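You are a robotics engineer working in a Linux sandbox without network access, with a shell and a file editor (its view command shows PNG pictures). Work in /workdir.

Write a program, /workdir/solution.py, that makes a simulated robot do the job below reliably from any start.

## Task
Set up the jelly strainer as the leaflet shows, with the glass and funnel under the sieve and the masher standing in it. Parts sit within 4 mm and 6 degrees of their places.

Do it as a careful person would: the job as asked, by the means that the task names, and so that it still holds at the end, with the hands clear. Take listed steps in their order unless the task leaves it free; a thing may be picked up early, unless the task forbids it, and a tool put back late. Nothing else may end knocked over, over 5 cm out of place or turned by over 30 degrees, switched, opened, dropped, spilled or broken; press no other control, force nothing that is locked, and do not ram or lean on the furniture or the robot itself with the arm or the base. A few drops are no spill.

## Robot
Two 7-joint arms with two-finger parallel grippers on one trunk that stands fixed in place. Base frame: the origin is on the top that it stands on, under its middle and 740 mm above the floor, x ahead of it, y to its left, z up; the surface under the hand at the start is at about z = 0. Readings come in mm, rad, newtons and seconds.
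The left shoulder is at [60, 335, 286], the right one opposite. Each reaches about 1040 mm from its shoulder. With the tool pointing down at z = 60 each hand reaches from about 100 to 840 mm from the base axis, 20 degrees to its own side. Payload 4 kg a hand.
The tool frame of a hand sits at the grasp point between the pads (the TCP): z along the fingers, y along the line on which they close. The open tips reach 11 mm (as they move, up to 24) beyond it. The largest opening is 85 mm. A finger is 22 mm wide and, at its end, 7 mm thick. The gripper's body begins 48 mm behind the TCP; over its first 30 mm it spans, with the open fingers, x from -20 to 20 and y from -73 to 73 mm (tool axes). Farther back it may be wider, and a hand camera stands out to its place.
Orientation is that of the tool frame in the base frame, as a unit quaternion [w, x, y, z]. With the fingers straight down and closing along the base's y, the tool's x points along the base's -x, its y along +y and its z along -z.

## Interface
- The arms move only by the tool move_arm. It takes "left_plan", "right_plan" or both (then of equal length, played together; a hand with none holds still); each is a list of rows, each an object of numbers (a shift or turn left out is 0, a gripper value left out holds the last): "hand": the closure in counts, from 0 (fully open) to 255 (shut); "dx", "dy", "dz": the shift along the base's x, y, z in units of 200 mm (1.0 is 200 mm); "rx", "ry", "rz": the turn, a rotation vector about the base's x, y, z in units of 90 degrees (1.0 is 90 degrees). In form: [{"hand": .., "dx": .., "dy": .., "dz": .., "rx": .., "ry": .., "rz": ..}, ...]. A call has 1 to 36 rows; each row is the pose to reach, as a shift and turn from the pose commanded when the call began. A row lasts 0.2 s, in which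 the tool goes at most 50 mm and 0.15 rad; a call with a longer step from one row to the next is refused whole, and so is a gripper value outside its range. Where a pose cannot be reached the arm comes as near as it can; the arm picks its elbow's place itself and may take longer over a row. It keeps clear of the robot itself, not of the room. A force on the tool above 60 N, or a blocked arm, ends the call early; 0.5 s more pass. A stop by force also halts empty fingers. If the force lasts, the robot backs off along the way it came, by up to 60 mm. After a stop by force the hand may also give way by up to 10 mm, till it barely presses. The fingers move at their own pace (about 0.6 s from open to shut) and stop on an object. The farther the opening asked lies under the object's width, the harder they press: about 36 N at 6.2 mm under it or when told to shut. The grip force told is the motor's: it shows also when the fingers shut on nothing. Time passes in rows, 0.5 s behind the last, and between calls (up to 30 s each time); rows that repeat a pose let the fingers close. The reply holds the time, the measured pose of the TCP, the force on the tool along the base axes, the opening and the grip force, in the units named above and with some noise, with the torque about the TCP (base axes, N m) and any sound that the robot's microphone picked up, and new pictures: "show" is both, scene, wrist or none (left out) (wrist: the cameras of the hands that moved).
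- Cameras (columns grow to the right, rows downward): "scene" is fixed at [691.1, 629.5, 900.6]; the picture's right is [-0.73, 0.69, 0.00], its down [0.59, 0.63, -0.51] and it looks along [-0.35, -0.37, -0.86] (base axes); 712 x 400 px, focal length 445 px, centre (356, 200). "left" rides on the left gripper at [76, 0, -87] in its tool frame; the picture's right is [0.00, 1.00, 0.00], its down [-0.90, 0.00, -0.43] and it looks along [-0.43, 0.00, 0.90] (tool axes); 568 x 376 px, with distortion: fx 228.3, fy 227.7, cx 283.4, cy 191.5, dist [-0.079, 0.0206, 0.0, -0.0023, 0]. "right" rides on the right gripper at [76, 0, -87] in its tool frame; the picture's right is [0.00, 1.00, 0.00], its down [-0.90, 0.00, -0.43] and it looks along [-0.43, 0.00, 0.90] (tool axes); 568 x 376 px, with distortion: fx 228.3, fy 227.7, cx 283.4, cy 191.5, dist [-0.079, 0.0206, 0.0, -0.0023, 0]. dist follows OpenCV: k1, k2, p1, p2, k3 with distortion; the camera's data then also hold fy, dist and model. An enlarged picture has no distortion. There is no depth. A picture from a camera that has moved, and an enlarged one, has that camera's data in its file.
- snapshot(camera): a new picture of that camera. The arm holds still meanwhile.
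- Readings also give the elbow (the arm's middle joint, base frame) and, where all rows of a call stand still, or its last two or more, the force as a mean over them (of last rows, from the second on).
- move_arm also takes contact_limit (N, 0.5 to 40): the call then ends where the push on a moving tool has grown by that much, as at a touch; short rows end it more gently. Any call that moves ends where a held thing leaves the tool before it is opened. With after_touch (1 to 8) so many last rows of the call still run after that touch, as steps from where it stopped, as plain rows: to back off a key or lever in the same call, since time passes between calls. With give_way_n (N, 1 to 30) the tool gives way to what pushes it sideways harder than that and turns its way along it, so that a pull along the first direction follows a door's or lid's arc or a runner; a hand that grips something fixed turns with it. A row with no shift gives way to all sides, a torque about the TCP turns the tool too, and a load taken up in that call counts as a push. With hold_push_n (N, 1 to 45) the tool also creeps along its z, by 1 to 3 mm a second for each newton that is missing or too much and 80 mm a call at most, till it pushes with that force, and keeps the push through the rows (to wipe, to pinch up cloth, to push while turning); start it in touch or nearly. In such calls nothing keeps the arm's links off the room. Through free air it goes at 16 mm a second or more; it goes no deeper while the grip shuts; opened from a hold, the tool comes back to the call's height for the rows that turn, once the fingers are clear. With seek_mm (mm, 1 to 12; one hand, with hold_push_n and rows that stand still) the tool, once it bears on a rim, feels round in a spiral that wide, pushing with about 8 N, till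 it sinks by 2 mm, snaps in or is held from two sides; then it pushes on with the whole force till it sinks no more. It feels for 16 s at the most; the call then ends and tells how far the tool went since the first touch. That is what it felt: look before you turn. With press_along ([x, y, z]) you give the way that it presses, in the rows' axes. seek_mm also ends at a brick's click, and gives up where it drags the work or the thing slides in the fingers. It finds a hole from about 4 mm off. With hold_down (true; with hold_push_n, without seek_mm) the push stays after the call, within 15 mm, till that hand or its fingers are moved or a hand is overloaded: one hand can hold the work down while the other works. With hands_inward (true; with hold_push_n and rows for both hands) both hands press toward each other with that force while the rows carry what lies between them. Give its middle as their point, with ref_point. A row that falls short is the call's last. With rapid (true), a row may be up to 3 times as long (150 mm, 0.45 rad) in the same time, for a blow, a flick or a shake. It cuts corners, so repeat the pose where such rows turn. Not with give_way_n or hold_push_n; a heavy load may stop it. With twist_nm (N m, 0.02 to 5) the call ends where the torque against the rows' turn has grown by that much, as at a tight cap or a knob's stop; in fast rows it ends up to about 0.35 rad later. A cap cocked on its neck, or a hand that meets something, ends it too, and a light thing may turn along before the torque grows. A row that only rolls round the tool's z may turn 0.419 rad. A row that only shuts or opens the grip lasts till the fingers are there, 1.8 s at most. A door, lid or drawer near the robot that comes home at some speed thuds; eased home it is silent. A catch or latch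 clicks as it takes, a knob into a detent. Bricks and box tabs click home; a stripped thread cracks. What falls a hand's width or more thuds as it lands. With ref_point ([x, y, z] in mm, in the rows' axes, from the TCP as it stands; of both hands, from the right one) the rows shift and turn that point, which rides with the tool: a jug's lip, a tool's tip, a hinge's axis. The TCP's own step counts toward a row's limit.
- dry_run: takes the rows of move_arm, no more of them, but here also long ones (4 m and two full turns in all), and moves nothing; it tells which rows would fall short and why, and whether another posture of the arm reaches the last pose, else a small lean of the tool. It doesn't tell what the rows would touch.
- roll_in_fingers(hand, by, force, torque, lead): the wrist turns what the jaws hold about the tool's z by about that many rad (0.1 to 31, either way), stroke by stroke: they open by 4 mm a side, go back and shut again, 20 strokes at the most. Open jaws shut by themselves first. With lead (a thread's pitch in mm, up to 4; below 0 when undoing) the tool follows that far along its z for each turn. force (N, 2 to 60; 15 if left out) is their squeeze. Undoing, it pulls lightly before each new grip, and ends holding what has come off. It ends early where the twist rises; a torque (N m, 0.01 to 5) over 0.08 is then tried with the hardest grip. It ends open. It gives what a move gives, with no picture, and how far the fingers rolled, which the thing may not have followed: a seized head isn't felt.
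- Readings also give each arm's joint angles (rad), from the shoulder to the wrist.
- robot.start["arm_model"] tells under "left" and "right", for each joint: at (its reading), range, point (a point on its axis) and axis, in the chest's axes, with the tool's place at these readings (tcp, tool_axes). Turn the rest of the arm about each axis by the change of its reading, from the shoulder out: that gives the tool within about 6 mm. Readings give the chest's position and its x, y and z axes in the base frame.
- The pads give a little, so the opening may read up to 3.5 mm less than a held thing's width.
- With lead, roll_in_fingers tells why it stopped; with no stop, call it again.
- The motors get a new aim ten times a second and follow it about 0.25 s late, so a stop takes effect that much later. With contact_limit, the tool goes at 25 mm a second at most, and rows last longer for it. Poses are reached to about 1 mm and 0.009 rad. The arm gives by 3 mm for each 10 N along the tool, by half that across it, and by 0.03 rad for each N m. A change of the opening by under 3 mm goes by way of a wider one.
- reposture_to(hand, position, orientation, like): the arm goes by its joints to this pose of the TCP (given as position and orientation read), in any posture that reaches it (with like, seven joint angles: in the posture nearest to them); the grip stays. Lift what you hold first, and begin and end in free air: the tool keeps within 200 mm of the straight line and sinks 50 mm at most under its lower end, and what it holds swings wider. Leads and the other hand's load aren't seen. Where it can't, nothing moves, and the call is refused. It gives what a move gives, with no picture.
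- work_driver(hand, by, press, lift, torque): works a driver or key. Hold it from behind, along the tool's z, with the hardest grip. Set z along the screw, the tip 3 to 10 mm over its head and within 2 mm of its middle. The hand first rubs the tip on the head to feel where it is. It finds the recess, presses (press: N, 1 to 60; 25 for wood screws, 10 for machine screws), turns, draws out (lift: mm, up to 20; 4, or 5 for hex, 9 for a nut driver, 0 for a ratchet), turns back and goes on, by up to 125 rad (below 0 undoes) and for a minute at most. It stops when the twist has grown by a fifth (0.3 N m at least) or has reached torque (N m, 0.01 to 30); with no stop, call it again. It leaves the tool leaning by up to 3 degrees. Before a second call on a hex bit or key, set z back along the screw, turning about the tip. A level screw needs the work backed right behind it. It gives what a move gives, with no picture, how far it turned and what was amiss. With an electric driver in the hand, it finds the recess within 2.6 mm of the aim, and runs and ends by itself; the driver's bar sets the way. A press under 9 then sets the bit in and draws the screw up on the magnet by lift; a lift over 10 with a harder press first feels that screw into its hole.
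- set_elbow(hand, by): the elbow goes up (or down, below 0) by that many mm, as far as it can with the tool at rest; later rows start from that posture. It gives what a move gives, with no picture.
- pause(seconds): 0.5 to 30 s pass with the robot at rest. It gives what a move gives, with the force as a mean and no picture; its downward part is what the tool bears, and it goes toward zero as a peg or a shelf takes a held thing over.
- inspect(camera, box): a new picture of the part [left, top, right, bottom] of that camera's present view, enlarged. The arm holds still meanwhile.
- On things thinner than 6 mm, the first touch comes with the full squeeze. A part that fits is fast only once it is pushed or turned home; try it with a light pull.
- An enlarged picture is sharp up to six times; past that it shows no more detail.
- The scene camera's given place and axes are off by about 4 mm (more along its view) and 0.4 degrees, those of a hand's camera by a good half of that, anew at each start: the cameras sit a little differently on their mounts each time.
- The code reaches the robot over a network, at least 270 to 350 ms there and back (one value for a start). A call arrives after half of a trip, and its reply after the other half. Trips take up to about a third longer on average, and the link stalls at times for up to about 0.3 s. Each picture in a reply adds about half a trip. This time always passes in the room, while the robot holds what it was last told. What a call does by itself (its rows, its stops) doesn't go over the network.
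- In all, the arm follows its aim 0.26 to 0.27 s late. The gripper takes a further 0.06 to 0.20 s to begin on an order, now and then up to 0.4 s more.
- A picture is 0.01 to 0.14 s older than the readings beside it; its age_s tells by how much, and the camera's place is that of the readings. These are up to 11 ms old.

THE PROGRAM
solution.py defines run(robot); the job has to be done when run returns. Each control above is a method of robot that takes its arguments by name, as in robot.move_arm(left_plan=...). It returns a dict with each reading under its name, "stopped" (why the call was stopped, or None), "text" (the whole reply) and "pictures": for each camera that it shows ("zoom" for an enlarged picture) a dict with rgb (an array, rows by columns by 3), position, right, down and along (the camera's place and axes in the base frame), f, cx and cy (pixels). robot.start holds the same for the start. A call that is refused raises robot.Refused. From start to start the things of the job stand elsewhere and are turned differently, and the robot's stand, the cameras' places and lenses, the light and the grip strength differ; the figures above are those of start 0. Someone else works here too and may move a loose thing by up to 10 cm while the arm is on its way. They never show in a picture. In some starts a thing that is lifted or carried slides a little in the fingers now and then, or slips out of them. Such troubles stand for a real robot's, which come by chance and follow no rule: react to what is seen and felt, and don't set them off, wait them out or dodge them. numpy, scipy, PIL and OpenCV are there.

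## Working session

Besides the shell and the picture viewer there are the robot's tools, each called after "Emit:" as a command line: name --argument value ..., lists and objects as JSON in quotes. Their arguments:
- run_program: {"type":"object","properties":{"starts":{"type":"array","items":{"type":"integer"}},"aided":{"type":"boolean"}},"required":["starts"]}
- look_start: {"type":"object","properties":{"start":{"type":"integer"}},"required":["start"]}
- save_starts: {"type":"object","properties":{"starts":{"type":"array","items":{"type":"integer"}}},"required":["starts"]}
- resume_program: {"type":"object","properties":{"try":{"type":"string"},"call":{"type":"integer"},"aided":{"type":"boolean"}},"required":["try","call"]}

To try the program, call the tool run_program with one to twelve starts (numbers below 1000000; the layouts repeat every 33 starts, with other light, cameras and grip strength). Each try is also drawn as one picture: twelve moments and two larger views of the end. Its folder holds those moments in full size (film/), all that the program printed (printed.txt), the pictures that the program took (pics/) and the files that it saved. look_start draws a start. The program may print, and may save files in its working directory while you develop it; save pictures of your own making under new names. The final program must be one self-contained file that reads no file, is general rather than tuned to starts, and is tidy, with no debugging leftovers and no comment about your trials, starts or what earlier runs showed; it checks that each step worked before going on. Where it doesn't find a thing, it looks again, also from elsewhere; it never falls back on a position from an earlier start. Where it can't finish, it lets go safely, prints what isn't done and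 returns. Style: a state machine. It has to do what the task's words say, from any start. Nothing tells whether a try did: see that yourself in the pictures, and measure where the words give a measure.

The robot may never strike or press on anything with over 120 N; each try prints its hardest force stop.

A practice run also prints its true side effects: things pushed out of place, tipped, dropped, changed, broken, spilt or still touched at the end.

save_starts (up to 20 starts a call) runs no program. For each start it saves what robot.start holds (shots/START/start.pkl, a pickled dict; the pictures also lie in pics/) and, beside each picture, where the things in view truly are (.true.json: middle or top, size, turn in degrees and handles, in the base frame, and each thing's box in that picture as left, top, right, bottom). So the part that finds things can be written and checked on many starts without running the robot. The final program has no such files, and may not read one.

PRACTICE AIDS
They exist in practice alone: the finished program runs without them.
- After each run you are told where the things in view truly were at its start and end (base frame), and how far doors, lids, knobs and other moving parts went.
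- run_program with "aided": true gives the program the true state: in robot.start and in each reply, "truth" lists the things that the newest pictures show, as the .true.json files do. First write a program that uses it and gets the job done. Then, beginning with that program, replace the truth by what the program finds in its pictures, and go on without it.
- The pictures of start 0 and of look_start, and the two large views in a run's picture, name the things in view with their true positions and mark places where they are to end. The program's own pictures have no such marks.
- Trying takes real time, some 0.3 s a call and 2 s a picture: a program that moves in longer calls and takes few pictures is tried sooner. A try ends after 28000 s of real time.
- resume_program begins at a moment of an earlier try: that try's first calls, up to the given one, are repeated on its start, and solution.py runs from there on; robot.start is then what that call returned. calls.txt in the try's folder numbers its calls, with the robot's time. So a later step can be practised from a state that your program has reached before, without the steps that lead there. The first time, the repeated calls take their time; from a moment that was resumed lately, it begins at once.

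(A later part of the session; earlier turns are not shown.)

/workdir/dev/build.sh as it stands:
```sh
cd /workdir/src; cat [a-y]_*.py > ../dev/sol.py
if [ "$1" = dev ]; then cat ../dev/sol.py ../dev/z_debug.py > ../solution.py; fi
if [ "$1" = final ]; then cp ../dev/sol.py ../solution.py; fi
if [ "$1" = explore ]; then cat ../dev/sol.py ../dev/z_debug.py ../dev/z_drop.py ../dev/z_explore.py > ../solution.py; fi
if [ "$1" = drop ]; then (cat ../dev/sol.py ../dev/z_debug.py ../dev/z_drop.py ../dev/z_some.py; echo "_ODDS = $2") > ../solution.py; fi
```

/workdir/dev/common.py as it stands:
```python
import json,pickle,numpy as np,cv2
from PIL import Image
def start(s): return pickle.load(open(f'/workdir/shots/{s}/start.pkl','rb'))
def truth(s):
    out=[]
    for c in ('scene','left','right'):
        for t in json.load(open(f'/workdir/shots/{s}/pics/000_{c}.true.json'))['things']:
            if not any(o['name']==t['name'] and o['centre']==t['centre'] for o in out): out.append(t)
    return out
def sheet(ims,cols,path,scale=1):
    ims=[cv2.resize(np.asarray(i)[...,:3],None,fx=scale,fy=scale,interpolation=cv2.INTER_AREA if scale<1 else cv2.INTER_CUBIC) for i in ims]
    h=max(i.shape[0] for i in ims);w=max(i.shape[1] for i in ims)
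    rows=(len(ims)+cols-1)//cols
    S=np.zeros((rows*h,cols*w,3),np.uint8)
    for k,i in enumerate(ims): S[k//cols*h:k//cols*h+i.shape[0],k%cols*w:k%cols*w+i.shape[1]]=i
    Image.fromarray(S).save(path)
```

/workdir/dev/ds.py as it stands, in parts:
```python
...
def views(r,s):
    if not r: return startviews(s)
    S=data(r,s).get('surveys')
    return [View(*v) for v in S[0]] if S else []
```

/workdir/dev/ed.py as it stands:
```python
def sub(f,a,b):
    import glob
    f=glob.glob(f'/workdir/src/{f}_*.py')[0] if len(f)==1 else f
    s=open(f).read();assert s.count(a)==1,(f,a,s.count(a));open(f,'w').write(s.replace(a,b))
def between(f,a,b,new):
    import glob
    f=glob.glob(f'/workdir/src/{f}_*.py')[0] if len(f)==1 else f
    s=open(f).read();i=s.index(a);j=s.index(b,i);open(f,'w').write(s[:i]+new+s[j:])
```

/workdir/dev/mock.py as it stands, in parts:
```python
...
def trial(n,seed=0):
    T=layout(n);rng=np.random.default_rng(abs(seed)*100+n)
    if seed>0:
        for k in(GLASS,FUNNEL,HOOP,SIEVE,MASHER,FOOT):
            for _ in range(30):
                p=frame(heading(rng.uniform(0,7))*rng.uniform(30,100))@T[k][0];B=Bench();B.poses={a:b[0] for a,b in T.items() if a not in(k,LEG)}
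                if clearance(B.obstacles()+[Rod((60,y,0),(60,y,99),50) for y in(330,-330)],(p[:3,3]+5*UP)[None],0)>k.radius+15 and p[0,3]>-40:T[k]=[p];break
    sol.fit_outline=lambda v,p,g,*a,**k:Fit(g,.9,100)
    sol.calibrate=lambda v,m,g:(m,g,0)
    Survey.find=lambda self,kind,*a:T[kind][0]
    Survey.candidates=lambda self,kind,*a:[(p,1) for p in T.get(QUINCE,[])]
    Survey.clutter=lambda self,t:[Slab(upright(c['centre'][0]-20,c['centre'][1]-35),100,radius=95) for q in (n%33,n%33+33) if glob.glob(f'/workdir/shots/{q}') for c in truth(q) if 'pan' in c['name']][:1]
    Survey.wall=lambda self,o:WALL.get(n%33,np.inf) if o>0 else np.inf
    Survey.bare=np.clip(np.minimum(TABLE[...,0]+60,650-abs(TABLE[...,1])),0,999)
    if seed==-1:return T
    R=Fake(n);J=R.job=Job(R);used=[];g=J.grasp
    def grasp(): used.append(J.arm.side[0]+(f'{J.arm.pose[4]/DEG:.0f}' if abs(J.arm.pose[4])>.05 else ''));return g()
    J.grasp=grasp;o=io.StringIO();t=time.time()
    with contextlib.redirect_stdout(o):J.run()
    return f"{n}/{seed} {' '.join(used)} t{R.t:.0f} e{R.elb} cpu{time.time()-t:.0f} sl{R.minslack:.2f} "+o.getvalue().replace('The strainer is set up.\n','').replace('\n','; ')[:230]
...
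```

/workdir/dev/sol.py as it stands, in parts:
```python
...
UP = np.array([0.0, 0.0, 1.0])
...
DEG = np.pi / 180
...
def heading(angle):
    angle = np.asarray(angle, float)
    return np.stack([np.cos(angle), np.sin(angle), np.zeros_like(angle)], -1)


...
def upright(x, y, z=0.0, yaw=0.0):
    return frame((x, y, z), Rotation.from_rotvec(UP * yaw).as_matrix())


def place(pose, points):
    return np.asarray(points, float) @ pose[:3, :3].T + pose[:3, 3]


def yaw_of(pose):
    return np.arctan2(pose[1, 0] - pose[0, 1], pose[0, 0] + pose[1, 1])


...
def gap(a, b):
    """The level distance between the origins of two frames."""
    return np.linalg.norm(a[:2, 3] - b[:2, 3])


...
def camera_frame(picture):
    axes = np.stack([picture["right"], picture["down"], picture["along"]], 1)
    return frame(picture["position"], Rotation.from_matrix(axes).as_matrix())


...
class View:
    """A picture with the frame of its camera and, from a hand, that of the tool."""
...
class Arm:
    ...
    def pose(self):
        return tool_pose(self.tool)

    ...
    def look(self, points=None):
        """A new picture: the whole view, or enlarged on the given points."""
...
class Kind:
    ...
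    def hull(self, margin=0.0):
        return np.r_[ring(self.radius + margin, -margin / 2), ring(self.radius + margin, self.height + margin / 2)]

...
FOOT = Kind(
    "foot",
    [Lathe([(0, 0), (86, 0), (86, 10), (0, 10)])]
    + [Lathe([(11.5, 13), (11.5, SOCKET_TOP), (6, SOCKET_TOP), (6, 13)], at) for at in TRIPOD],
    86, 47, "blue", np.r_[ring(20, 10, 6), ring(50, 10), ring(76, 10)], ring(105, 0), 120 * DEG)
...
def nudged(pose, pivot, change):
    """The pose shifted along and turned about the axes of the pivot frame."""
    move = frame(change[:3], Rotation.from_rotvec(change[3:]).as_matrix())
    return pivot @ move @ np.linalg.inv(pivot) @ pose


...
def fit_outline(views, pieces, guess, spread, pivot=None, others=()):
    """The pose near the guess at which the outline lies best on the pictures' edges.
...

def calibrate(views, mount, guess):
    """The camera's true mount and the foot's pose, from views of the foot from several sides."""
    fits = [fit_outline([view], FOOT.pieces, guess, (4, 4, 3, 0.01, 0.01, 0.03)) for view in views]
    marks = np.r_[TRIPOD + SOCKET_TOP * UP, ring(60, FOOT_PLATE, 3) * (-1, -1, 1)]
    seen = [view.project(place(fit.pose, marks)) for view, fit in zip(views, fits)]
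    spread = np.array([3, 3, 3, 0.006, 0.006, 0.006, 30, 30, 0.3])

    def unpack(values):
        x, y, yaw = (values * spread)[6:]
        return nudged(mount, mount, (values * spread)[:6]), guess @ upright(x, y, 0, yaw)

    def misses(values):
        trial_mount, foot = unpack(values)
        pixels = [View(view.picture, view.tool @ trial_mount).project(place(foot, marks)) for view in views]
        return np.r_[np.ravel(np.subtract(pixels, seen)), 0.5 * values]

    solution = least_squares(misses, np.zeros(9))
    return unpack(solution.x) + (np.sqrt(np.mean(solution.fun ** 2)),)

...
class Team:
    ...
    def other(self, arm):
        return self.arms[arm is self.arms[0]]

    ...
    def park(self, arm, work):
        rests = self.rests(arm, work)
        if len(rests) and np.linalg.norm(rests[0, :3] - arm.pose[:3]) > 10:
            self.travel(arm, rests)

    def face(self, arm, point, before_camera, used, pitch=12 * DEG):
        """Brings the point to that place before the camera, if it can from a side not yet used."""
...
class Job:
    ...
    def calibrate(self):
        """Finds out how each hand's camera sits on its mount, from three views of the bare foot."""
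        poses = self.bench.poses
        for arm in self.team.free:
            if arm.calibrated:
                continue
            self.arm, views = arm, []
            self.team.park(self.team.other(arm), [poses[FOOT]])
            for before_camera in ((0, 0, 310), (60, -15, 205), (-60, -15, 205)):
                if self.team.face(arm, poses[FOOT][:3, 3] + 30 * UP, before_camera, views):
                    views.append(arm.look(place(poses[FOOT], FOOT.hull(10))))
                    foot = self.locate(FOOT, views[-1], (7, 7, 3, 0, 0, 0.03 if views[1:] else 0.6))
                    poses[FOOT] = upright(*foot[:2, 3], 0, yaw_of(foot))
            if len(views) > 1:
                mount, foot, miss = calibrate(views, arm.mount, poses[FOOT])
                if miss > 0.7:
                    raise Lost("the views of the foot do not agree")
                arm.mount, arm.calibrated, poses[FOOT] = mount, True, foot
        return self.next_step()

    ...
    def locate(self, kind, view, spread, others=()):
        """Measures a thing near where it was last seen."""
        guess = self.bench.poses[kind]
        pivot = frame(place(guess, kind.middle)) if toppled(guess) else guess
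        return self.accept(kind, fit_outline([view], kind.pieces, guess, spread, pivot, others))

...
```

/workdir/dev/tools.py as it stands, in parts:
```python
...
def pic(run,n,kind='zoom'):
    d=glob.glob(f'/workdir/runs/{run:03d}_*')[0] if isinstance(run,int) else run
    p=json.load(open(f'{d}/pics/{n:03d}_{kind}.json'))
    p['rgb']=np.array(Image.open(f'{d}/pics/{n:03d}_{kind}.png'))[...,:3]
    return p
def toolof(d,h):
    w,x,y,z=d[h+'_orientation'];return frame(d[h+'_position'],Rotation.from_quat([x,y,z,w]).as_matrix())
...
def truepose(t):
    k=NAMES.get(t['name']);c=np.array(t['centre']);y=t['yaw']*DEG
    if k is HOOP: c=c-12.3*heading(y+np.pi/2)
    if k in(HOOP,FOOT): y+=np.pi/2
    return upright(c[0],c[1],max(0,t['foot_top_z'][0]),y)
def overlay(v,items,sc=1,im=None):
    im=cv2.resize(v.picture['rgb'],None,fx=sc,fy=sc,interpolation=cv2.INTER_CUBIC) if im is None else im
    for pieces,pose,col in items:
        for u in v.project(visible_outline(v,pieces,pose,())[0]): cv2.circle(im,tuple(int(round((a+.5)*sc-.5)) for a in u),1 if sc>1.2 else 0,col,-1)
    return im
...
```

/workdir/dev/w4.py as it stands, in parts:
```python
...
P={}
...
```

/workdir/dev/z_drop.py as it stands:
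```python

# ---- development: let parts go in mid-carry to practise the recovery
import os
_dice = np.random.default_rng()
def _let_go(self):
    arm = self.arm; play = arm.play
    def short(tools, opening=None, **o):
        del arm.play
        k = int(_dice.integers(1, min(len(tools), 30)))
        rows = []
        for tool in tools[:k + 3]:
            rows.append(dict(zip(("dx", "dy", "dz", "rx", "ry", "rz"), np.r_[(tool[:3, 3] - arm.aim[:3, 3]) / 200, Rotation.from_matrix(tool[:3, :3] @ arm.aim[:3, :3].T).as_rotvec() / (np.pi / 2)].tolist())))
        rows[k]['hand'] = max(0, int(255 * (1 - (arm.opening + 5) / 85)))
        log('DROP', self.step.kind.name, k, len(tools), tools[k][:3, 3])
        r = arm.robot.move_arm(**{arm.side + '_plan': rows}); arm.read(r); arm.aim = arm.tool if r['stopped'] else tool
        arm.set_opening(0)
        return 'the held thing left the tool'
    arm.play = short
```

Emit:
run_program --starts '[230,231,232,233,234,235,236,237,238,239,240,241]'

```text
start 230: the program ran to its end; ended at 478 s after 235 calls; force stops 0; side effects: none; picture: runs/030_start230/film.png
truly, at the start (base frame, mm): strainer foot middle [258.0, 2.0, 24.0], turned -89.0 degrees; strainer leg middle [337.0, 236.0, 107.0], turned -61.0 degrees; strainer leg middle [361.0, 193.0, 107.0], turned -61.0 degrees; strainer leg middle [385.0, 149.0, 107.0], turned -61.0 degrees; jam funnel middle [211.0, 309.0, 23.0], turned 21.0 degrees; sieve hoop middle [264.0, -188.0, 8.0], turned -90.0 degrees; cone sieve middle [213.0, -378.0, 42.0], turned 130.0 degrees; wooden masher middle [399.0, -254.0, 61.0], turned 17.0 degrees; leaflet middle [573.0, -30.0, 133.0], turned -98.0 degrees; leg block middle [361.0, 193.0, 19.0],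 turned -61.0 degrees; windfall quince middle [603.0, -426.0, 42.0], turned -90.0 degrees; windfall quince middle [521.0, -511.0, 42.0], turned 10.0 degrees
truly, at the end (base frame, mm): strainer foot middle [258.0, 2.0, 24.0], turned -89.0 degrees; strainer leg middle [224.0, -60.0, 112.0], turned -56.0 degrees; strainer leg middle [222.0, 62.0, 112.0], turned -61.0 degrees; strainer leg middle [328.0, 3.0, 112.0], turned -46.0 degrees; jelly glass middle [258.0, 2.0, 52.0], turned 149.0 degrees; jam funnel middle [259.0, 2.0, 100.0], turned 21.0 degrees; sieve hoop middle [271.0, 1.0, 199.0], turned -89.0 degrees; cone sieve middle [259.0, 1.0, 180.0], turned 131.0 degrees; wooden masher middle [259.0, 2.0, 203.0], turned 21.0 degrees; leg block middle [361.0, 193.0, 19.0], turned -61.0 degrees
The strainer is set up.

start 231: the program ran to its end; ended at 471 s after 236 calls; force stops 0; side effects: none; picture: runs/030_start231/film.png
truly, at the start (base frame, mm): strainer foot middle [431.0, 186.0, 24.0], turned -53.0 degrees; strainer leg middle [564.0, 479.0, 107.0], turned -113.0 degrees; strainer leg middle [544.0, 433.0, 107.0], turned -113.0 degrees; strainer leg middle [525.0, 387.0, 107.0], turned -113.0 degrees; jelly glass middle [272.0, 352.0, 39.0], turned -116.0 degrees; jam funnel middle [668.0, 370.0, 23.0], turned -51.0 degrees; sieve hoop middle [150.0, 159.0, 8.0], turned 90.0 degrees; cone sieve middle [214.0, -55.0, 42.0], turned 36.0 degrees; wooden masher middle [353.0, 5.0, 61.0], turned -89.0 degrees; leaflet middle [632.0, -67.0, 133.0], turned -143.0 degrees; leg block middle [544.0, 433.0, 19.0], turned -113.0 degrees; windfall quince middle [338.0, -303.0, 42.0], turned -135.0 degrees
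truly, at the end (base frame, mm): strainer foot middle [431.0, 186.0, 24.0], turned -53.0 degrees; strainer leg middle [440.0, 116.0, 112.0], turned -113.0 degrees; strainer leg middle [366.0, 213.0, 112.0], turned -113.0 degrees; strainer leg middle [487.0, 228.0, 112.0], turned -113.0 degrees; jelly glass middle [431.0, 186.0, 52.0], turned -116.0 degrees; jam funnel middle [431.0, 186.0, 100.0], turned -51.0 degrees; sieve hoop middle [419.0, 190.0, 199.0], turned 67.0 degrees; cone sieve middle [430.0, 185.0, 180.0], turned 36.0 degrees; wooden masher middle [432.0, 187.0, 203.0], turned -89.0 degrees; windfall quince middle [338.0, -303.0, 42.0], turned -135.0 degrees; windfall quince middle [219.0, -305.0, 42.0], turned -35.0 degrees; windfall quince middle [295.0, -405.0, 37.0], turned -85.0 degrees
The strainer is set up.

start 232: the program ran to its end; ended at 506 s after 244 calls; force stops 0; side effects: none; picture: runs/030_start232/film.png
truly, at the start (base frame, mm): strainer foot middle [363.0, 84.0, 24.0], turned 88.0 degrees; strainer leg middle [313.0, 320.0, 107.0], turned -91.0 degrees; strainer leg middle [312.0, 270.0, 107.0], turned -91.0 degrees; strainer leg middle [311.0, 220.0, 107.0], turned -91.0 degrees; jelly glass middle [428.0, 304.0, 39.0], turned 148.0 degrees; jam funnel middle [200.0, 315.0, 23.0], turned 19.0 degrees; sieve hoop middle [164.0, -120.0, 8.0], turned -3.0 degrees; cone sieve middle [383.0, -205.0, 42.0], turned -101.0 degrees; wooden masher middle [94.0, 79.0, 61.0], turned 52.0 degrees; leaflet middle [635.0, 137.0, 133.0], turned -91.0 degrees; leg block middle [312.0, 270.0, 19.0], turned -91.0 degrees; stewing pan middle [580.0, 605.0, 46.0], turned 75.0 degrees
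truly, at the end (base frame, mm): strainer foot middle [363.0, 84.0, 24.0], turned 88.0 degrees; strainer leg middle [293.0, 87.0, 112.0], turned -92.0 degrees; strainer leg middle [401.0, 143.0, 112.0], turned -91.0 degrees; strainer leg middle [396.0, 23.0, 112.0], turned -91.0 degrees; jelly glass middle [362.0, 85.0, 52.0], turned 147.0 degrees; jam funnel middle [363.0, 85.0, 100.0], turned 16.0 degrees; sieve hoop middle [370.0, 95.0, 199.0], turned -32.0 degrees; cone sieve middle [365.0, 84.0, 180.0], turned -100.0 degrees; wooden masher middle [363.0, 85.0, 203.0], turned 52.0 degrees; leg block middle [312.0, 270.0, 19.0], turned -91.0 degrees; windfall quince middle [521.0, -411.0, 42.0], turned 10.0 degrees
insert: the funnel stopped 13 mm short of its seat
The strainer is set up.

start 233: the program ran to its end; ended at 452 s after 211 calls; force stops 0; side effects: none; picture: runs/030_start233/film.png
truly, at the start (base frame, mm): strainer foot middle [170.0, 110.0, 24.0], turned -89.0 degrees; strainer leg middle [298.0, 364.0, 107.0], turned -103.0 degrees; strainer leg middle [286.0, 315.0, 107.0], turned -103.0 degrees; strainer leg middle [274.0, 267.0, 107.0], turned -103.0 degrees; jelly glass middle [4.0, 124.0, 39.0], turned 173.0 degrees; jam funnel middle [-41.0, 257.0, 23.0], turned 166.0 degrees; sieve hoop middle [21.0, -155.0, 8.0], turned -73.0 degrees; cone sieve middle [266.0, -255.0, 42.0], turned 4.0 degrees; wooden masher middle [338.0, -51.0, 61.0], turned 150.0 degrees; leaflet middle [511.0, 12.0, 133.0], turned -89.0 degrees; stewing pan middle [480.0, 605.0, 46.0], turned 75.0 degrees; leg block middle [286.0, 315.0, 19.0], turned -103.0 degrees
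truly, at the end (base frame, mm): strainer foot middle [170.0, 110.0, 24.0], turned -89.0 degrees; strainer leg middle [137.0, 49.0, 112.0], turned -104.0 degrees; strainer leg middle [134.0, 170.0, 112.0], turned -103.0 degrees; strainer leg middle [240.0, 112.0, 112.0], turned -103.0 degrees; jelly glass middle [170.0, 111.0, 52.0], turned 173.0 degrees; jam funnel middle [170.0, 110.0, 100.0], turned 151.0 degrees; sieve hoop middle [163.0, 121.0, 199.0], turned 31.0 degrees; cone sieve middle [170.0, 110.0, 180.0], turned 4.0 degrees; wooden masher middle [171.0, 109.0, 203.0], turned 150.0 degrees; windfall quince middle [421.0, -411.0, 42.0], turned 10.0 degrees; leg block middle [286.0, 315.0, 19.0], turned -103.0 degrees; windfall quince middle [503.0, -326.0, 42.0], turned -90.0 degrees; stewing pan middle [480.0, 605.0, 46.0], turned 75.0 degrees
The strainer is set up.

start 234: the program ran to its end; ended at 368 s after 186 calls; force stops 0; side effects: none; picture: runs/030_start234/film.png
truly, at the start (base frame, mm): strainer foot middle [265.0, -291.0, 24.0], turned -84.0 degrees; strainer leg middle [304.0, -43.0, 107.0], turned -87.0 degrees; strainer leg middle [306.0, -93.0, 107.0], turned -87.0 degrees; strainer leg middle [309.0, -143.0, 107.0], turned -87.0 degrees; jelly glass middle [63.0, -105.0, 39.0], turned 119.0 degrees; jam funnel middle [299.0, 58.0, 23.0], turned 83.0 degrees; sieve hoop middle [185.0, -554.0, 8.0], turned 44.0 degrees; cone sieve middle [439.0, -592.0, 42.0], turned 37.0 degrees; wooden masher middle [455.0, -175.0, 61.0], turned -79.0 degrees; windfall quince middle [603.0, -726.0, 42.0], turned -90.0 degrees; windfall quince middle [521.0, -811.0, 42.0], turned 10.0 degrees; windfall quince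 middle [645.0, -828.0, 37.0], turned -40.0 degrees; stewing pan middle [580.0, 205.0, 46.0], turned 75.0 degrees; leaflet middle [644.0, -268.0, 133.0], turned -96.0 degrees
truly, at the end (base frame, mm): strainer foot middle [265.0, -291.0, 24.0], turned -84.0 degrees; strainer leg middle [237.0, -355.0, 112.0], turned -87.0 degrees; strainer leg middle [223.0, -234.0, 112.0], turned -27.0 degrees; strainer leg middle [334.0, -283.0, 112.0], turned -87.0 degrees; jelly glass middle [265.0, -291.0, 52.0], turned 70.0 degrees; jam funnel middle [264.0, -290.0, 100.0], turned -7.0 degrees; sieve hoop middle [258.0, -280.0, 199.0], turned 36.0 degrees; cone sieve middle [265.0, -291.0, 180.0], turned 36.0 degrees; wooden masher middle [266.0, -290.0, 203.0], turned -84.0 degrees; stewing pan middle [580.0, 205.0, 46.0], turned 75.0 degrees
The strainer is set up.

start 235: the program ran to its end; ended at 540 s after 243 calls; force stops 0; side effects: none; picture: runs/030_start235/film.png
truly, at the start (base frame, mm): strainer foot middle [298.0, -90.0, 24.0], turned 6.0 degrees; strainer leg middle [413.0, 164.0, 107.0], turned -116.0 degrees; strainer leg middle [391.0, 119.0, 107.0], turned -116.0 degrees; strainer leg middle [369.0, 74.0, 107.0], turned -116.0 degrees; jelly glass middle [267.0, 59.0, 39.0], turned -81.0 degrees; jam funnel middle [185.0, 217.0, 23.0], turned 46.0 degrees; sieve hoop middle [100.0, -192.0, 8.0], turned -86.0 degrees; cone sieve middle [246.0, -389.0, 42.0], turned 64.0 degrees; wooden masher middle [401.0, -297.0, 61.0], turned 12.0 degrees; windfall quince middle [603.0, -526.0, 42.0], turned -90.0 degrees; leaflet middle [584.0, -174.0, 133.0], turned -89.0 degrees; windfall quince middle [521.0, -611.0, 42.0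], turned 10.0 degrees; leg block middle [391.0, 119.0, 19.0], turned -116.0 degrees; windfall quince middle [645.0, -628.0, 37.0], turned -40.0 degrees
truly, at the end (base frame, mm): strainer foot middle [298.0, -90.0, 24.0], turned 6.0 degrees; strainer leg middle [241.0, -132.0, 112.0], turned -116.0 degrees; strainer leg middle [290.0, -21.0, 112.0], turned -116.0 degrees; strainer leg middle [362.0, -119.0, 112.0], turned -116.0 degrees; jelly glass middle [299.0, -91.0, 52.0], turned -96.0 degrees; jam funnel middle [298.0, -91.0, 100.0], turned 46.0 degrees; sieve hoop middle [311.0, -95.0, 199.0], turned -114.0 degrees; cone sieve middle [298.0, -91.0, 180.0], turned 63.0 degrees; wooden masher middle [299.0, -90.0, 203.0], turned 12.0 degrees; leg block middle [391.0, 119.0, 19.0], turned -116.0 degrees
approach: the glass is not where it was
The strainer is set up.

start 236: the program ran to its end; ended at 470 s after 224 calls; force stops 0; side effects: none; picture: runs/030_start236/film.png
truly, at the start (base frame, mm): strainer foot middle [297.0, 344.0, 24.0], turned 39.0 degrees; strainer leg middle [530.0, 289.0, 107.0], turned -139.0 degrees; strainer leg middle [492.0, 256.0, 107.0], turned -139.0 degrees; strainer leg middle [454.0, 224.0, 107.0], turned -139.0 degrees; jelly glass middle [630.0, 487.0, 39.0], turned 100.0 degrees; jam funnel middle [453.0, 434.0, 23.0], turned -39.0 degrees; sieve hoop middle [141.0, 182.0, 8.0], turned 81.0 degrees; cone sieve middle [285.0, -10.0, 42.0], turned 103.0 degrees; wooden masher middle [491.0, 103.0, 61.0], turned -64.0 degrees; leg block middle [492.0, 256.0, 19.0], turned -139.0 degrees; leaflet middle [638.0, 25.0, 133.0], turned -133.0 degrees; windfall quince middle [338.0,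 -303.0, 42.0], turned -135.0 degrees; windfall quince middle [219.0, -305.0, 42.0], turned -35.0 degrees
truly, at the end (base frame, mm): strainer foot middle [297.0, 344.0, 24.0], turned 39.0 degrees; strainer leg middle [272.0, 279.0, 112.0], turned -139.0 degrees; strainer leg middle [253.0, 399.0, 112.0], turned -139.0 degrees; strainer leg middle [366.0, 355.0, 112.0], turned -139.0 degrees; jelly glass middle [297.0, 344.0, 52.0], turned 100.0 degrees; jam funnel middle [297.0, 345.0, 100.0], turned -38.0 degrees; sieve hoop middle [289.0, 354.0, 199.0], turned 38.0 degrees; cone sieve middle [297.0, 345.0, 180.0], turned 105.0 degrees; wooden masher middle [296.0, 345.0, 203.0], turned -64.0 degrees; windfall quince middle [338.0, -303.0, 42.0], turned -135.0 degrees; windfall quince middle [219.0, -305.0, 42.0], turned -35.0 degrees; windfall quince middle [295.0, -405.0, 37.0], turned -85.0 degrees
The strainer is set up.

start 237: the program ran to its end; ended at 846 s after 373 calls; force stops 0; side effects: none; picture: runs/030_start237/film.png
truly, at the start (base frame, mm): strainer foot middle [309.0, 323.0, 24.0], turned -10.0 degrees; strainer leg middle [645.0, 386.0, 107.0], turned -157.0 degrees; strainer leg middle [599.0, 367.0, 107.0], turned -157.0 degrees; strainer leg middle [553.0, 347.0, 107.0], turned -157.0 degrees; jelly glass middle [599.0, 134.0, 39.0], turned 7.0 degrees; jam funnel middle [503.0, 195.0, 23.0], turned 6.0 degrees; sieve hoop middle [111.0, 165.0, 8.0], turned -128.0 degrees; cone sieve middle [332.0, -12.0, 42.0], turned 34.0 degrees; wooden masher middle [428.0, 96.0, 61.0], turned -124.0 degrees; leg block middle [599.0, 367.0, 19.0], turned -157.0 degrees; leaflet middle [702.0, -6.0, 133.0],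 turned -130.0 degrees
truly, at the end (base frame, mm): strainer foot middle [309.0, 323.0, 24.0], turned -10.0 degrees; strainer leg middle [243.0, 299.0, 112.0], turned -172.0 degrees; strainer leg middle [320.0, 392.0, 112.0], turned -142.0 degrees; strainer leg middle [363.0, 278.0, 112.0], turned 158.0 degrees; jelly glass middle [310.0, 323.0, 52.0], turned 7.0 degrees; jam funnel middle [310.0, 323.0, 100.0], turned 6.0 degrees; sieve hoop middle [319.0, 315.0, 199.0], turned -130.0 degrees; cone sieve middle [308.0, 322.0, 180.0], turned 35.0 degrees; wooden masher middle [310.0, 322.0, 203.0], turned -124.0 degrees; windfall quince middle [338.0, -303.0, 42.0], turned -135.0 degrees; windfall quince middle [219.0, -305.0, 42.0], turned -35.0 degrees; windfall quince middle [295.0, -405.0, 37.0], turned -85.0 degrees
calibrate: the views of the foot do not agree
calibrate: the views of the foot do not agree
calibrate: the views of the foot do not agree
calibrate: the views of the foot do not agree
calibrate: the views of the foot do not agree
The strainer is set up.

start 238: the program ran to its end; ended at 441 s after 208 calls; force stops 0; side effects: none; picture: runs/030_start238/film.png
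truly, at the start (base frame, mm): strainer foot middle [241.0, 59.0, 24.0], turned -89.0 degrees; strainer leg middle [414.0, 294.0, 107.0], turned -95.0 degrees; strainer leg middle [410.0, 244.0, 107.0], turned -95.0 degrees; strainer leg middle [405.0, 194.0, 107.0], turned -95.0 degrees; jelly glass middle [312.0, 198.0, 39.0], turned 0.0 degrees; jam funnel middle [230.0, 332.0, 23.0], turned 51.0 degrees; sieve hoop middle [185.0, -136.0, 8.0], turned 0.0 degrees; cone sieve middle [270.0, -305.0, 42.0], turned 90.0 degrees; wooden masher middle [407.0, -85.0, 61.0], turned 115.0 degrees; leg block middle [410.0, 244.0, 19.0], turned -95.0 degrees; leaflet middle [632.0, 39.0, 133.0], turned -96.0 degrees
truly, at the end (base frame, mm): strainer foot middle [241.0, 59.0, 24.0], turned -89.0 degrees; strainer leg middle [207.0, -3.0, 112.0], turned -98.0 degrees; strainer leg middle [205.0, 119.0, 112.0], turned -95.0 degrees; strainer leg middle [311.0, 60.0, 112.0], turned -95.0 degrees; jelly glass middle [242.0, 59.0, 52.0], turned -15.0 degrees; jam funnel middle [241.0, 60.0, 100.0], turned 51.0 degrees; sieve hoop middle [235.0, 69.0, 199.0], turned 31.0 degrees; cone sieve middle [241.0, 59.0, 180.0], turned 90.0 degrees; wooden masher middle [242.0, 60.0, 203.0], turned 115.0 degrees; windfall quince middle [521.0, -461.0, 42.0], turned 10.0 degrees
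The strainer is set up.

start 239: the program ran to its end; ended at 540 s after 245 calls; force stops 0; side effects: none; picture: runs/030_start239/film.png
truly, at the start (base frame, mm): strainer foot middle [230.0, -27.0, 24.0], turned -94.0 degrees; strainer leg middle [284.0, 286.0, 107.0], turned -81.0 degrees; strainer leg middle [292.0, 236.0, 107.0], turned -81.0 degrees; strainer leg middle [300.0, 187.0, 107.0], turned -81.0 degrees; jelly glass middle [381.0, -55.0, 39.0], turned -127.0 degrees; jam funnel middle [68.0, 186.0, 23.0], turned -139.0 degrees; sieve hoop middle [213.0, -309.0, 8.0], turned 99.0 degrees; cone sieve middle [418.0, -224.0, 42.0], turned 162.0 degrees; wooden masher middle [451.0, 57.0, 61.0], turned -19.0 degrees; leg block middle [292.0, 236.0, 19.0], turned -81.0 degrees; leaflet middle [650.0, -31.0, 133.0], turned -97.0 degrees; windfall quince middle [603.0, -426.0, 42.0], turned -90.0 degrees
truly, at the end (base frame, mm): strainer foot middle [230.0, -27.0, 24.0], turned -94.0 degrees; strainer leg middle [191.0, -85.0, 112.0], turned -81.0 degrees; strainer leg middle [199.0, 36.0, 112.0], turned -81.0 degrees; strainer leg middle [300.0, -33.0, 112.0], turned -81.0 degrees; jelly glass middle [230.0, -27.0, 52.0], turned -127.0 degrees; jam funnel middle [230.0, -27.0, 100.0], turned -139.0 degrees; sieve hoop middle [223.0, -37.0, 199.0], turned 146.0 degrees; cone sieve middle [231.0, -27.0, 180.0], turned 161.0 degrees; wooden masher middle [230.0, -27.0, 203.0], turned -19.0 degrees; leg block middle [292.0, 236.0, 19.0], turned -81.0 degrees
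approach: the funnel is not where it was
The strainer is set up.

start 240: the program ran to its end; ended at 708 s after 340 calls; force stops 0; side effects: none; picture: runs/030_start240/film.png
truly, at the start (base frame, mm): strainer foot middle [229.0, 105.0, 24.0], turned -85.0 degrees; strainer leg middle [330.0, 352.0, 107.0], turned -103.0 degrees; strainer leg middle [319.0, 303.0, 107.0], turned -103.0 degrees; strainer leg middle [307.0, 255.0, 107.0], turned -103.0 degrees; jelly glass middle [458.0, 85.0, 39.0], turned 163.0 degrees; jam funnel middle [160.0, 411.0, 23.0], turned 166.0 degrees; sieve hoop middle [148.0, -140.0, 8.0], turned 12.0 degrees; cone sieve middle [293.0, -317.0, 42.0], turned 127.0 degrees; wooden masher middle [287.0, -94.0, 61.0], turned 118.0 degrees; leaflet middle [651.0, 117.0, 133.0], turned -96.0 degrees; leg block middle [319.0, 304.0, 19.0], turned -103.0 degrees; windfall quince middle [603.0, -326.0, 42.0], turned -90.0 degrees; stewing pan middle [580.0, 605.0, 46.0], turned 75.0 degrees; windfall quince middle [521.0, -411.0, 42.0], turned 10.0 degrees
truly, at the end (base frame, mm): strainer foot middle [229.0, 105.0, 24.0], turned -85.0 degrees; strainer leg middle [199.0, 42.0, 112.0], turned -98.0 degrees; strainer leg middle [188.0, 163.0, 112.0], turned -103.0 degrees; strainer leg middle [298.0, 112.0, 112.0], turned -103.0 degrees; jelly glass middle [228.0, 105.0, 52.0], turned 163.0 degrees; jam funnel middle [229.0, 105.0, 100.0], turned 165.0 degrees; sieve hoop middle [222.0, 116.0, 199.0], turned 35.0 degrees; cone sieve middle [228.0, 107.0, 180.0], turned 128.0 degrees; wooden masher middle [229.0, 105.0, 203.0], turned 77.0 degrees; leg block middle [319.0, 304.0, 19.0], turned -103.0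 degrees; windfall quince middle [521.0, -411.0, 42.0], turned 10.0 degrees
insert: the funnel stopped 14 mm short of its seat
insert: the funnel stopped 14 mm short of its seat
insert: the funnel stopped 13 mm short of its seat
carry: stopped in row 8 (right hand): the held thing left the tool; the commanded pose is now the measured one
lay_down: the masher had to be put down for a new grip
The strainer is set up.

start 241: the program ran to its end; ended at 475 s after 229 calls; force stops 0; side effects: none; picture: runs/030_start241/film.png
truly, at the start (base frame, mm): strainer foot middle [251.0, 190.0, 24.0], turned 98.0 degrees; strainer leg middle [444.0, 402.0, 107.0], turned -103.0 degrees; strainer leg middle [432.0, 353.0, 107.0], turned -103.0 degrees; strainer leg middle [421.0, 305.0, 107.0], turned -103.0 degrees; jelly glass middle [202.0, 339.0, 39.0], turned 168.0 degrees; jam funnel middle [126.0, 466.0, 23.0], turned -4.0 degrees; sieve hoop middle [202.0, -87.0, 8.0], turned 151.0 degrees; cone sieve middle [528.0, 9.0, 42.0], turned -77.0 degrees; wooden masher middle [416.0, 77.0, 61.0], turned 105.0 degrees; stewing pan middle [580.0, 705.0, 46.0], turned 75.0 degrees; leaflet middle [626.0, 309.0, 133.0], turned -86.0 degrees; leg block middle [432.0, 353.0, 19.0], turned -103.0 degrees; windfall quince middle [603.0, -226.0, 42.0], turned -90.0 degrees
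truly, at the end (base frame, mm): strainer foot middle [251.0, 190.0, 24.0], turned 98.0 degrees; strainer leg middle [294.0, 135.0, 112.0], turned -103.0 degrees; strainer leg middle [182.0, 181.0, 112.0], turned -124.0 degrees; strainer leg middle [277.0, 255.0, 112.0], turned -103.0 degrees; jelly glass middle [250.0, 191.0, 52.0], turned 163.0 degrees; jam funnel middle [251.0, 191.0, 100.0], turned -23.0 degrees; sieve hoop middle [238.0, 188.0, 199.0], turned 97.0 degrees; cone sieve middle [250.0, 190.0, 180.0], turned -77.0 degrees; wooden masher middle [251.0, 190.0, 203.0], turned 108.0 degrees; windfall quince middle [521.0, -311.0, 42.0], turned 10.0 degrees
The strainer is set up.
```

Emit:
save_starts --starts '[237,240,232]'

```text
shots/237: start.pkl, pics/000_scene.true.json, pics/000_right.true.json, pics/000_left.true.json
shots/240: start.pkl, pics/000_scene.true.json, pics/000_right.true.json, pics/000_left.true.json
shots/232: start.pkl, pics/000_scene.true.json, pics/000_right.true.json, pics/000_left.true.json
```

```bash
cd /workdir/dev && ls ../runs/030_start237/pics | grep png | head -70 | sed 's/.png//' | tr '\n' ' '; cat > cal1.py <<'EOF'
from tools import *
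d='/workdir/runs/030_start237';S=start(237)
M={h:np.linalg.inv(toolof(S,h))@camera_frame(S['pictures'][h]) for h in('left','right')}
ns=sorted(int(f.split('/')[-1][:3]) for f in glob.glob(d+'/pics/*_zoom.png'))[:21]
foot=upright(309,323,0,80*DEG);ims=[]
for g in range(0,21,3):
    vs=[]
    for n in ns[g:g+3]:
        p=pic(d,n);C=camera_frame(p);vs.append(View(p,C,C@np.linalg.inv(M['left']),85))
    m,f,miss=calibrate(vs,M['left'],foot);D=np.linalg.inv(M['left'])@m
    fs=[fit_outline([v],FOOT.pieces,foot,(4,4,3,.01,.01,.03)) for v in vs]
    print(ns[g:g+3],p.get('camera'),round(miss,2),D[:3,3],Rotation.from_matrix(D[:3,:3]).as_rotvec()/DEG,[(round(float(x.match),2),x.points,x.pose[:3,3].round(1).tolist(),round(yaw_of(x.pose)/DEG,1)) for x in fs])
    if g in(3,18): ims+=[overlay(v,[(FOOT.pieces,x.pose,(0,255,0))]) for v,x in zip(vs,fs)]
sheet(ims,3,'/workdir/v/a.png',.7)
EOF
OMP_NUM_THREADS=1 python cal1.py | sed 's/np.float64//g'
```

```text
000_left 000_right 000_scene 003_right 005_right 008_right 012_left 014_left 017_left 021_zoom 026_zoom 030_zoom 037_zoom 041_zoom 045_zoom 052_right 054_right 058_right 062_left 064_left 067_left 075_zoom 079_zoom 083_zoom 090_right 092_right 095_right 098_left 100_left 103_left 109_zoom 114_zoom 119_zoom 125_right 127_right 130_right 134_left 137_left 140_left 147_zoom 151_zoom 154_zoom 160_right 162_right 165_right 169_left 171_left 173_left 180_zoom 183_zoom 187_zoom 193_right 195_right 198_right 201_left 203_left 205_left 212_zoom 215_zoom 219_zoom 225_zoom 229_zoom 237_zoom 238_zoom 245_zoom 249_zoom 255_zoom 260_zoom 261_zoom 268_zoom [21, 26, 30] None 0.16 [ 0.14  1.03 -3.63] [ 0.1   0.1  -0.09] [(0.91, 259, [310.4, 323.3, -3.4], (80.2)), (0.86, 257, [307.7, 322.0, -3.7], (80.1)), (0.9, 205, [309.3, 322.0, -3.9], (80.1))]
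[37, 41, 45] None 0.26 [4.82 3.2  2.47] [-0.14  0.17 -0.06] [(0.86, 216, [305.6, 329.7, 1.8], (80.2)), (0.88, 215, [304.3, 317.7, 1.1], (80.1)), (0.85, 207, [315.4, 322.2, 1.3], (80.2))]
[75, 79, 83] None 0.21 [4.79 3.48 2.59] [-0.06  0.18 -0.11] [(0.88, 216, [305.5, 329.6, 2.0], (80.2)), (0.88, 215, [304.3, 317.8, 1.2], (80.2)), (0.86, 210, [315.5, 322.1, 1.3], (80.2))]
[109, 114, 119] None 0.22 [5.11 3.4  2.54] [-0.1   0.13  0.12] [(0.88, 219, [305.6, 329.8, 2.0], (80.2)), (0.89, 215, [304.0, 317.6, 1.0], (80.1)), (0.86, 202, [315.6, 322.4, 1.3], (80.2))]
[147, 151, 154] None 0.22 [5.12 3.39 2.51] [-0.1   0.11  0.18] [(0.87, 216, [305.5, 329.7, 1.9], (80.2)), (0.87, 215, [303.9, 317.7, 1.1], (80.2)), (0.86, 207, [315.4, 322.5, 1.3], (80.2))]
[180, 183, 187] None 0.23 [5.17 3.53 2.64] [-0.07  0.08  0.08] [(0.88, 218, [305.6, 329.6, 1.8], (80.2)), (0.87, 215, [303.9, 317.7, 1.3], (80.1)), (0.86, 210, [315.4, 322.3, 1.3], (80.1))]
[212, 215, 219] None 0.22 [5.04 3.42 2.6 ] [-0.07  0.09  0.1 ] [(0.87, 216, [305.8, 329.5, 1.9], (80.2)), (0.88, 215, [304.2, 317.8, 1.2], (80.2)), (0.85, 210, [315.4, 322.4, 1.3], (80.2))]
```

```bash
cd /workdir/dev && sed -n 1,94p ../src/e_fit.py
```

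```text
# ---------------------------------------------------------------- fitting shapes to pictures

EDGE_CHANNELS = np.array([[1.5, -1.5, 0], [0, -1.5, 1.5], [1 / 3, 1 / 3, 1 / 3]], np.float32)


def nudged(pose, pivot, change):
    """The pose shifted along and turned about the axes of the pivot frame."""
    move = frame(change[:3], Rotation.from_rotvec(change[3:]).as_matrix())
    return pivot @ move @ np.linalg.inv(pivot) @ pose


def visible_outline(view, pieces, pose, others, step=4.0):
    """The outline's points in sight, about step pixels apart, and their directions."""
    eye = view.camera[:3, 3]
    local_eye = place(np.linalg.inv(pose), eye)
    spacing = step * np.linalg.norm(local_eye) / view.picture["f"]
    points, directions = (np.concatenate(column) for column in
                          zip(*(piece.outline(local_eye, spacing) for piece in pieces)))
    points, directions = place(pose, points), directions @ pose[:3, :3].T
    seen = view.sample(view.unhidden, view.project(points)[None])[0] > 0.5
    for solids, where in [(pieces, pose)] + list(others):
        inverse = np.linalg.inv(where)
        for solid in solids:
            seen &= ~solid.hides(place(inverse, points), place(inverse, eye))
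    return points[seen], directions[seen]


def edges_across(view, points, directions, pivot, reach):
    """For each outline point: how it moves across itself with the pose, and the edges on that line."""
    pixels = view.project(points)
    normals = unit(view.project(points + 0.1 * directions) - pixels)[:, ::-1] * (1, -1)
    axes = pivot[:3, :3].T
    motions = np.concatenate([np.broadcast_to(axes[:, None], (3,) + points.shape),
                              np.cross(axes[:, None], points - pivot[:3, 3])])
    slopes = ((view.project(points + 1e-3 * motions) - pixels) * normals).sum(-1).T / 1e-3
    line = pixels[:, None] + np.arange(-reach - 2, reach + 3)[:, None] * normals[:, None]
    colours = view.sample(view.smooth, line) @ EDGE_CHANNELS.T
    contrast = np.linalg.norm(colours[:, 2:] - colours[:, :-2], axis=-1)
    before, here, after = contrast[:, :-2], contrast[:, 1:-1], contrast[:, 2:]
    peak = (here > before) & (here >= after) & (view.sample(view.unhidden, line)[:, 2:-2] > 0.5)
    nearby = cv2.dilate(here, np.ones((1, 9), np.uint8))
    faint = 0.06 * colours[:, 2:-2, 2] + 1
    strength = peak * here ** 2 / (here ** 2 + faint ** 2) * np.sqrt(here / (nearby + 1e-9))
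    offsets = np.arange(-reach, reach + 1) + peak * 0.5 * (after - before) / (2 * here - before - after + 1e-9)
    return slopes, strength, offsets


@dataclass
class Fit:
    pose: np.ndarray
    match: float = 0.0  # the share of the outline in sight that lies on edges
    points: int = 0


def best_of(fits):
    return max(fits, key=lambda fit: fit.match)


def fit_outline(views, pieces, guess, spread, pivot=None, others=()):
    """The pose near the guess at which the outline lies best on the pictures' edges.

    The spread tells how far off the guess may be, along and about the axes of the pivot.
    """
    pivot, spread = guess if pivot is None else pivot, np.array(spread, float)
    change = np.zeros(6)
    if spread[5] > 0.4:  # so wide a turn is searched in thirds
        starts = [nudged(guess, pivot, spread * (0, 0, 0, 0, 0, turn)) for turn in (0, 1.15, -1.15)]
        return best_of(fit_outline(views, pieces, start, spread * (1, 1, 1, 1, 1, 0.4), pivot, others)
                       for start in starts)

    def measure(reach):
        pose, found = nudged(guess, pivot, change * spread), []
        moved_pivot = pivot @ frame((change * spread)[:3])
        for view in views:
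            points, directions = visible_outline(view, pieces, pose, others)
            if len(points) >= 8:
                glare = view.sample(view.glare, view.project(points)[None])[0].min(-1)
                found.append((*edges_across(view, points, directions, moved_pivot, reach), glare))
        if not found:
            raise Setback("nothing of it is in sight")
        slopes, strength, offsets, glare = (np.concatenate(column) for column in zip(*found))
        return slopes * spread, strength, offsets, glare

    dice, reach = np.random.default_rng(0), 70
    trials = dice.uniform(-1.8, 1.8, (300 * np.count_nonzero(spread), 6)) * (spread > 0)
    trials *= np.linspace(0, 1, len(trials))[:, None] ** 0.25
    try:
        for blur in (4.0, 2.0, 1.0):
            slopes, strength, _, _ = measure(reach)
            blur = np.clip(0.15 * (trials @ slopes.T).std(), 0.8, blur)
            field = np.exp(grey_dilation(np.log(strength + 1e-4), mode="nearest",
                                         structure=-0.5 * (np.arange(-10, 11)[None] / blur) ** 2))
            for _ in range(np.count_nonzero(spread) - 1):
```

```bash
cd /workdir && grep -l seek_mm runs/*/solution.py | cut -d/ -f2 | tr '\n' ' '; echo; grep -h -A1 "seek_mm" runs/*/log.txt | sed -E 's/ q \[[^]]*\]//; s/ +/ /g' | cut -c1-330 | head -14; echo; grep -h "short of its seat" runs/0{2[2-9],30}*/printed.txt | sed -E 's/insert: the //; s/ mm short.*//; s/ stopped//' | sort | uniq -c | tr '\n' ';'; for f in runs/0{2[2-9],30}*; do c=$(grep -c "short of its seat" $f/printed.txt); [ $c -gt 0 ] && echo -n "${f#runs/}:$c "; done
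```

```text
010_start7 011_start7 012_start7 013_start7 014_start0 014_start10 014_start20 014_start3 015_start11 015_start23 015_start27 015_start35 015_start4 015_start5 016_start1 016_start12 016_start19 016_start28 016_start31 016_start36 016_start8 016_start9 017_start13 017_start14 017_start15 017_start16 018_start17 018_start18 018_start21 018_start6 019_start22 019_start24 019_start25 019_start26 020_start29 020_start30 020_start32 020_start37 020_start40 020_start69 023_start29 023_start48 023_start57 024_start100 024_start101 024_start104 024_start105 024_start107 024_start109 024_start111 024_start112 025_start198 025_start201 025_start202 025_start205 025_start207 025_start209 025_start212 025_start213 025_start214 025_start215 025_start216 025_start217 026_start218 026_start219 026_start220 026_start221 026_start222 026_start223 026_start224 026_start225 026_start226 026_start227 026_start228 026_start229 027_start15 027_start26 027_start3 027_start30 028_start15 029_start15 

      3 funnel 13;      3 funnel 14;      1 funnel 8;      1 glass 3;      1 hoop 6;      1 leg 21;      1 leg 33;      2 leg 34;      1 sieve 3;      1 sieve 4;025_start213:2 025_start215:1 025_start217:2 026_start220:1 026_start223:1 026_start224:2 026_start228:1 026_start229:1 030_start232:1 030_start240:3 
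```

```bash
cd /workdir/dev && python - <<'EOF'
from ed import *
sub('e','''def calibrate(views, mount, guess):
    """The camera's true mount and the foot's pose, from views of the foot from several sides."""
    fits = [fit_outline([view], FOOT.pieces, guess, (4, 4, 3, 0.01, 0.01, 0.03)) for view in views]
''','''def calibrate(views, mount, guesses):
    """The camera's true mount and the foot's pose, from where the foot seems to be in several views."""
    fits = [fit_outline([view], FOOT.pieces, guess, (4, 4, 3, 0.01, 0.01, 0.03))
            for view, guess in zip(views, guesses)]
''')
sub('e','''        x, y, yaw = (values * spread)[6:]
        return nudged(mount, mount, (values * spread)[:6]), guess @ upright(x, y, 0, yaw)
''','''        x, y, yaw = (values * spread)[6:] + np.r_[guesses[0][:2, 3], yaw_of(guesses[0])]
        return nudged(mount, mount, (values * spread)[:6]), upright(x, y, 0, yaw)
''')
between('i','            self.arm, views = arm, []','                if miss > 0.7:','''            self.arm, views, guesses = arm, [], []
            self.team.park(self.team.other(arm), [poses[FOOT]])
            for before_camera in ((0, 0, 310), (60, -15, 205), (-60, -15, 205)):
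                if self.team.face(arm, poses[FOOT][:3, 3] + 30 * UP, before_camera, views):
                    views.append(arm.look(place(poses[FOOT], FOOT.hull(14))))
                    guesses.append(self.locate(FOOT, views[-1], (10, 10, 5, 0, 0, 0.03 if guesses else 0.6)))
                    poses[FOOT] = upright(*np.mean(guesses, axis=0)[:2, 3], 0, yaw_of(guesses[-1]))
            if len(views) > 1:
                mount, foot, miss = calibrate(views, arm.mount, guesses)
''')
sub('mock.py','lambda v,m,g:(m,g,0)','lambda v,m,g:(m,g[0],0)')
EOF
sh build.sh; cat > cal2.py <<'EOF'
from tools import *
def f(a):
    n,h,g,seed=a;d=f'/workdir/runs/030_start{n}';S=start(n);rng=np.random.default_rng(seed*9+g)
    M=np.linalg.inv(toolof(S,h))@camera_frame(S['pictures'][h])
    ns=sorted(int(f.split('/')[-1][:3]) for f in glob.glob(d+'/pics/*_zoom.png'))[g:g+3]
    true=[truepose(t) for t in truth(n) if 'foot' in t['name']][0];P=[pic(d,k) for k in ns];tools=[camera_frame(p)@np.linalg.inv(M) for p in P]
    m0,f0,_=calibrate([View(p,t@M,t,85) for p,t in zip(P,tools)],M,[true]*3)
    M=nudged(m0,m0,np.r_[8*heading(rng.uniform(0,7))[:2],rng.uniform(-8,8),rng.normal(0,.25*DEG,3)])
    foot=true@upright(*rng.normal(0,3,2),0,rng.uniform(-1,1));gs=[];vs=[View(p,t@M,t,85) for p,t in zip(P,tools)];ms=[]
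    for v in vs:
        x=fit_outline([v],FOOT.pieces,foot,(10,10,5,0,0,.03 if gs else .6));gs.append(x.pose);ms.append(x.match);foot=upright(*np.mean(gs,0)[:2,3],0,yaw_of(gs[-1]))
    m,ft,miss=calibrate(vs,M,gs);e=place(m@np.linalg.inv(m0),(0,0,60))-(0,0,60)
    return f'm{min(ms):.2f} miss{miss:.2f} e{np.linalg.norm(e):.1f} f{gap(ft,f0):.1f}'
if __name__=='__main__':
    from multiprocessing import Pool
    with Pool(2) as P:print(' | '.join(P.map(f,[(n,'left',g,s) for n in(237,240,232) for g in(0,3) for s in range(4)])))
EOF
OMP_NUM_THREADS=1 python cal2.py; sh build.sh dev
```

```text
m0.85 miss0.26 e0.1 f0.0 | m0.80 miss0.28 e0.1 f0.0 | m0.84 miss0.28 e0.2 f0.1 | m0.84 miss0.26 e0.1 f0.0 | m0.84 miss0.29 e0.2 f0.1 | m0.83 miss0.34 e0.1 f0.1 | m0.79 miss0.28 e0.2 f0.1 | m0.83 miss0.27 e0.1 f0.0 | m0.79 miss0.25 e0.2 f0.1 | m0.72 miss0.27 e0.1 f0.1 | m0.81 miss0.28 e0.1 f0.1 | m0.78 miss0.26 e0.1 f0.1 | m0.88 miss0.24 e0.3 f0.1 | m0.85 miss0.29 e0.3 f0.2 | m0.81 miss0.27 e0.1 f0.1 | m0.89 miss0.24 e0.1 f0.1 | m0.87 miss0.24 e0.0 f0.0 | m0.80 miss0.25 e0.1 f0.1 | m0.80 miss0.26 e0.1 f0.1 | m0.85 miss0.25 e0.1 f0.0 | m0.85 miss0.24 e0.2 f0.1 | m0.82 miss0.28 e0.2 f0.1 | m0.78 miss0.24 e0.2 f0.1 | m0.83 miss0.22 e0.1 f0.0
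```

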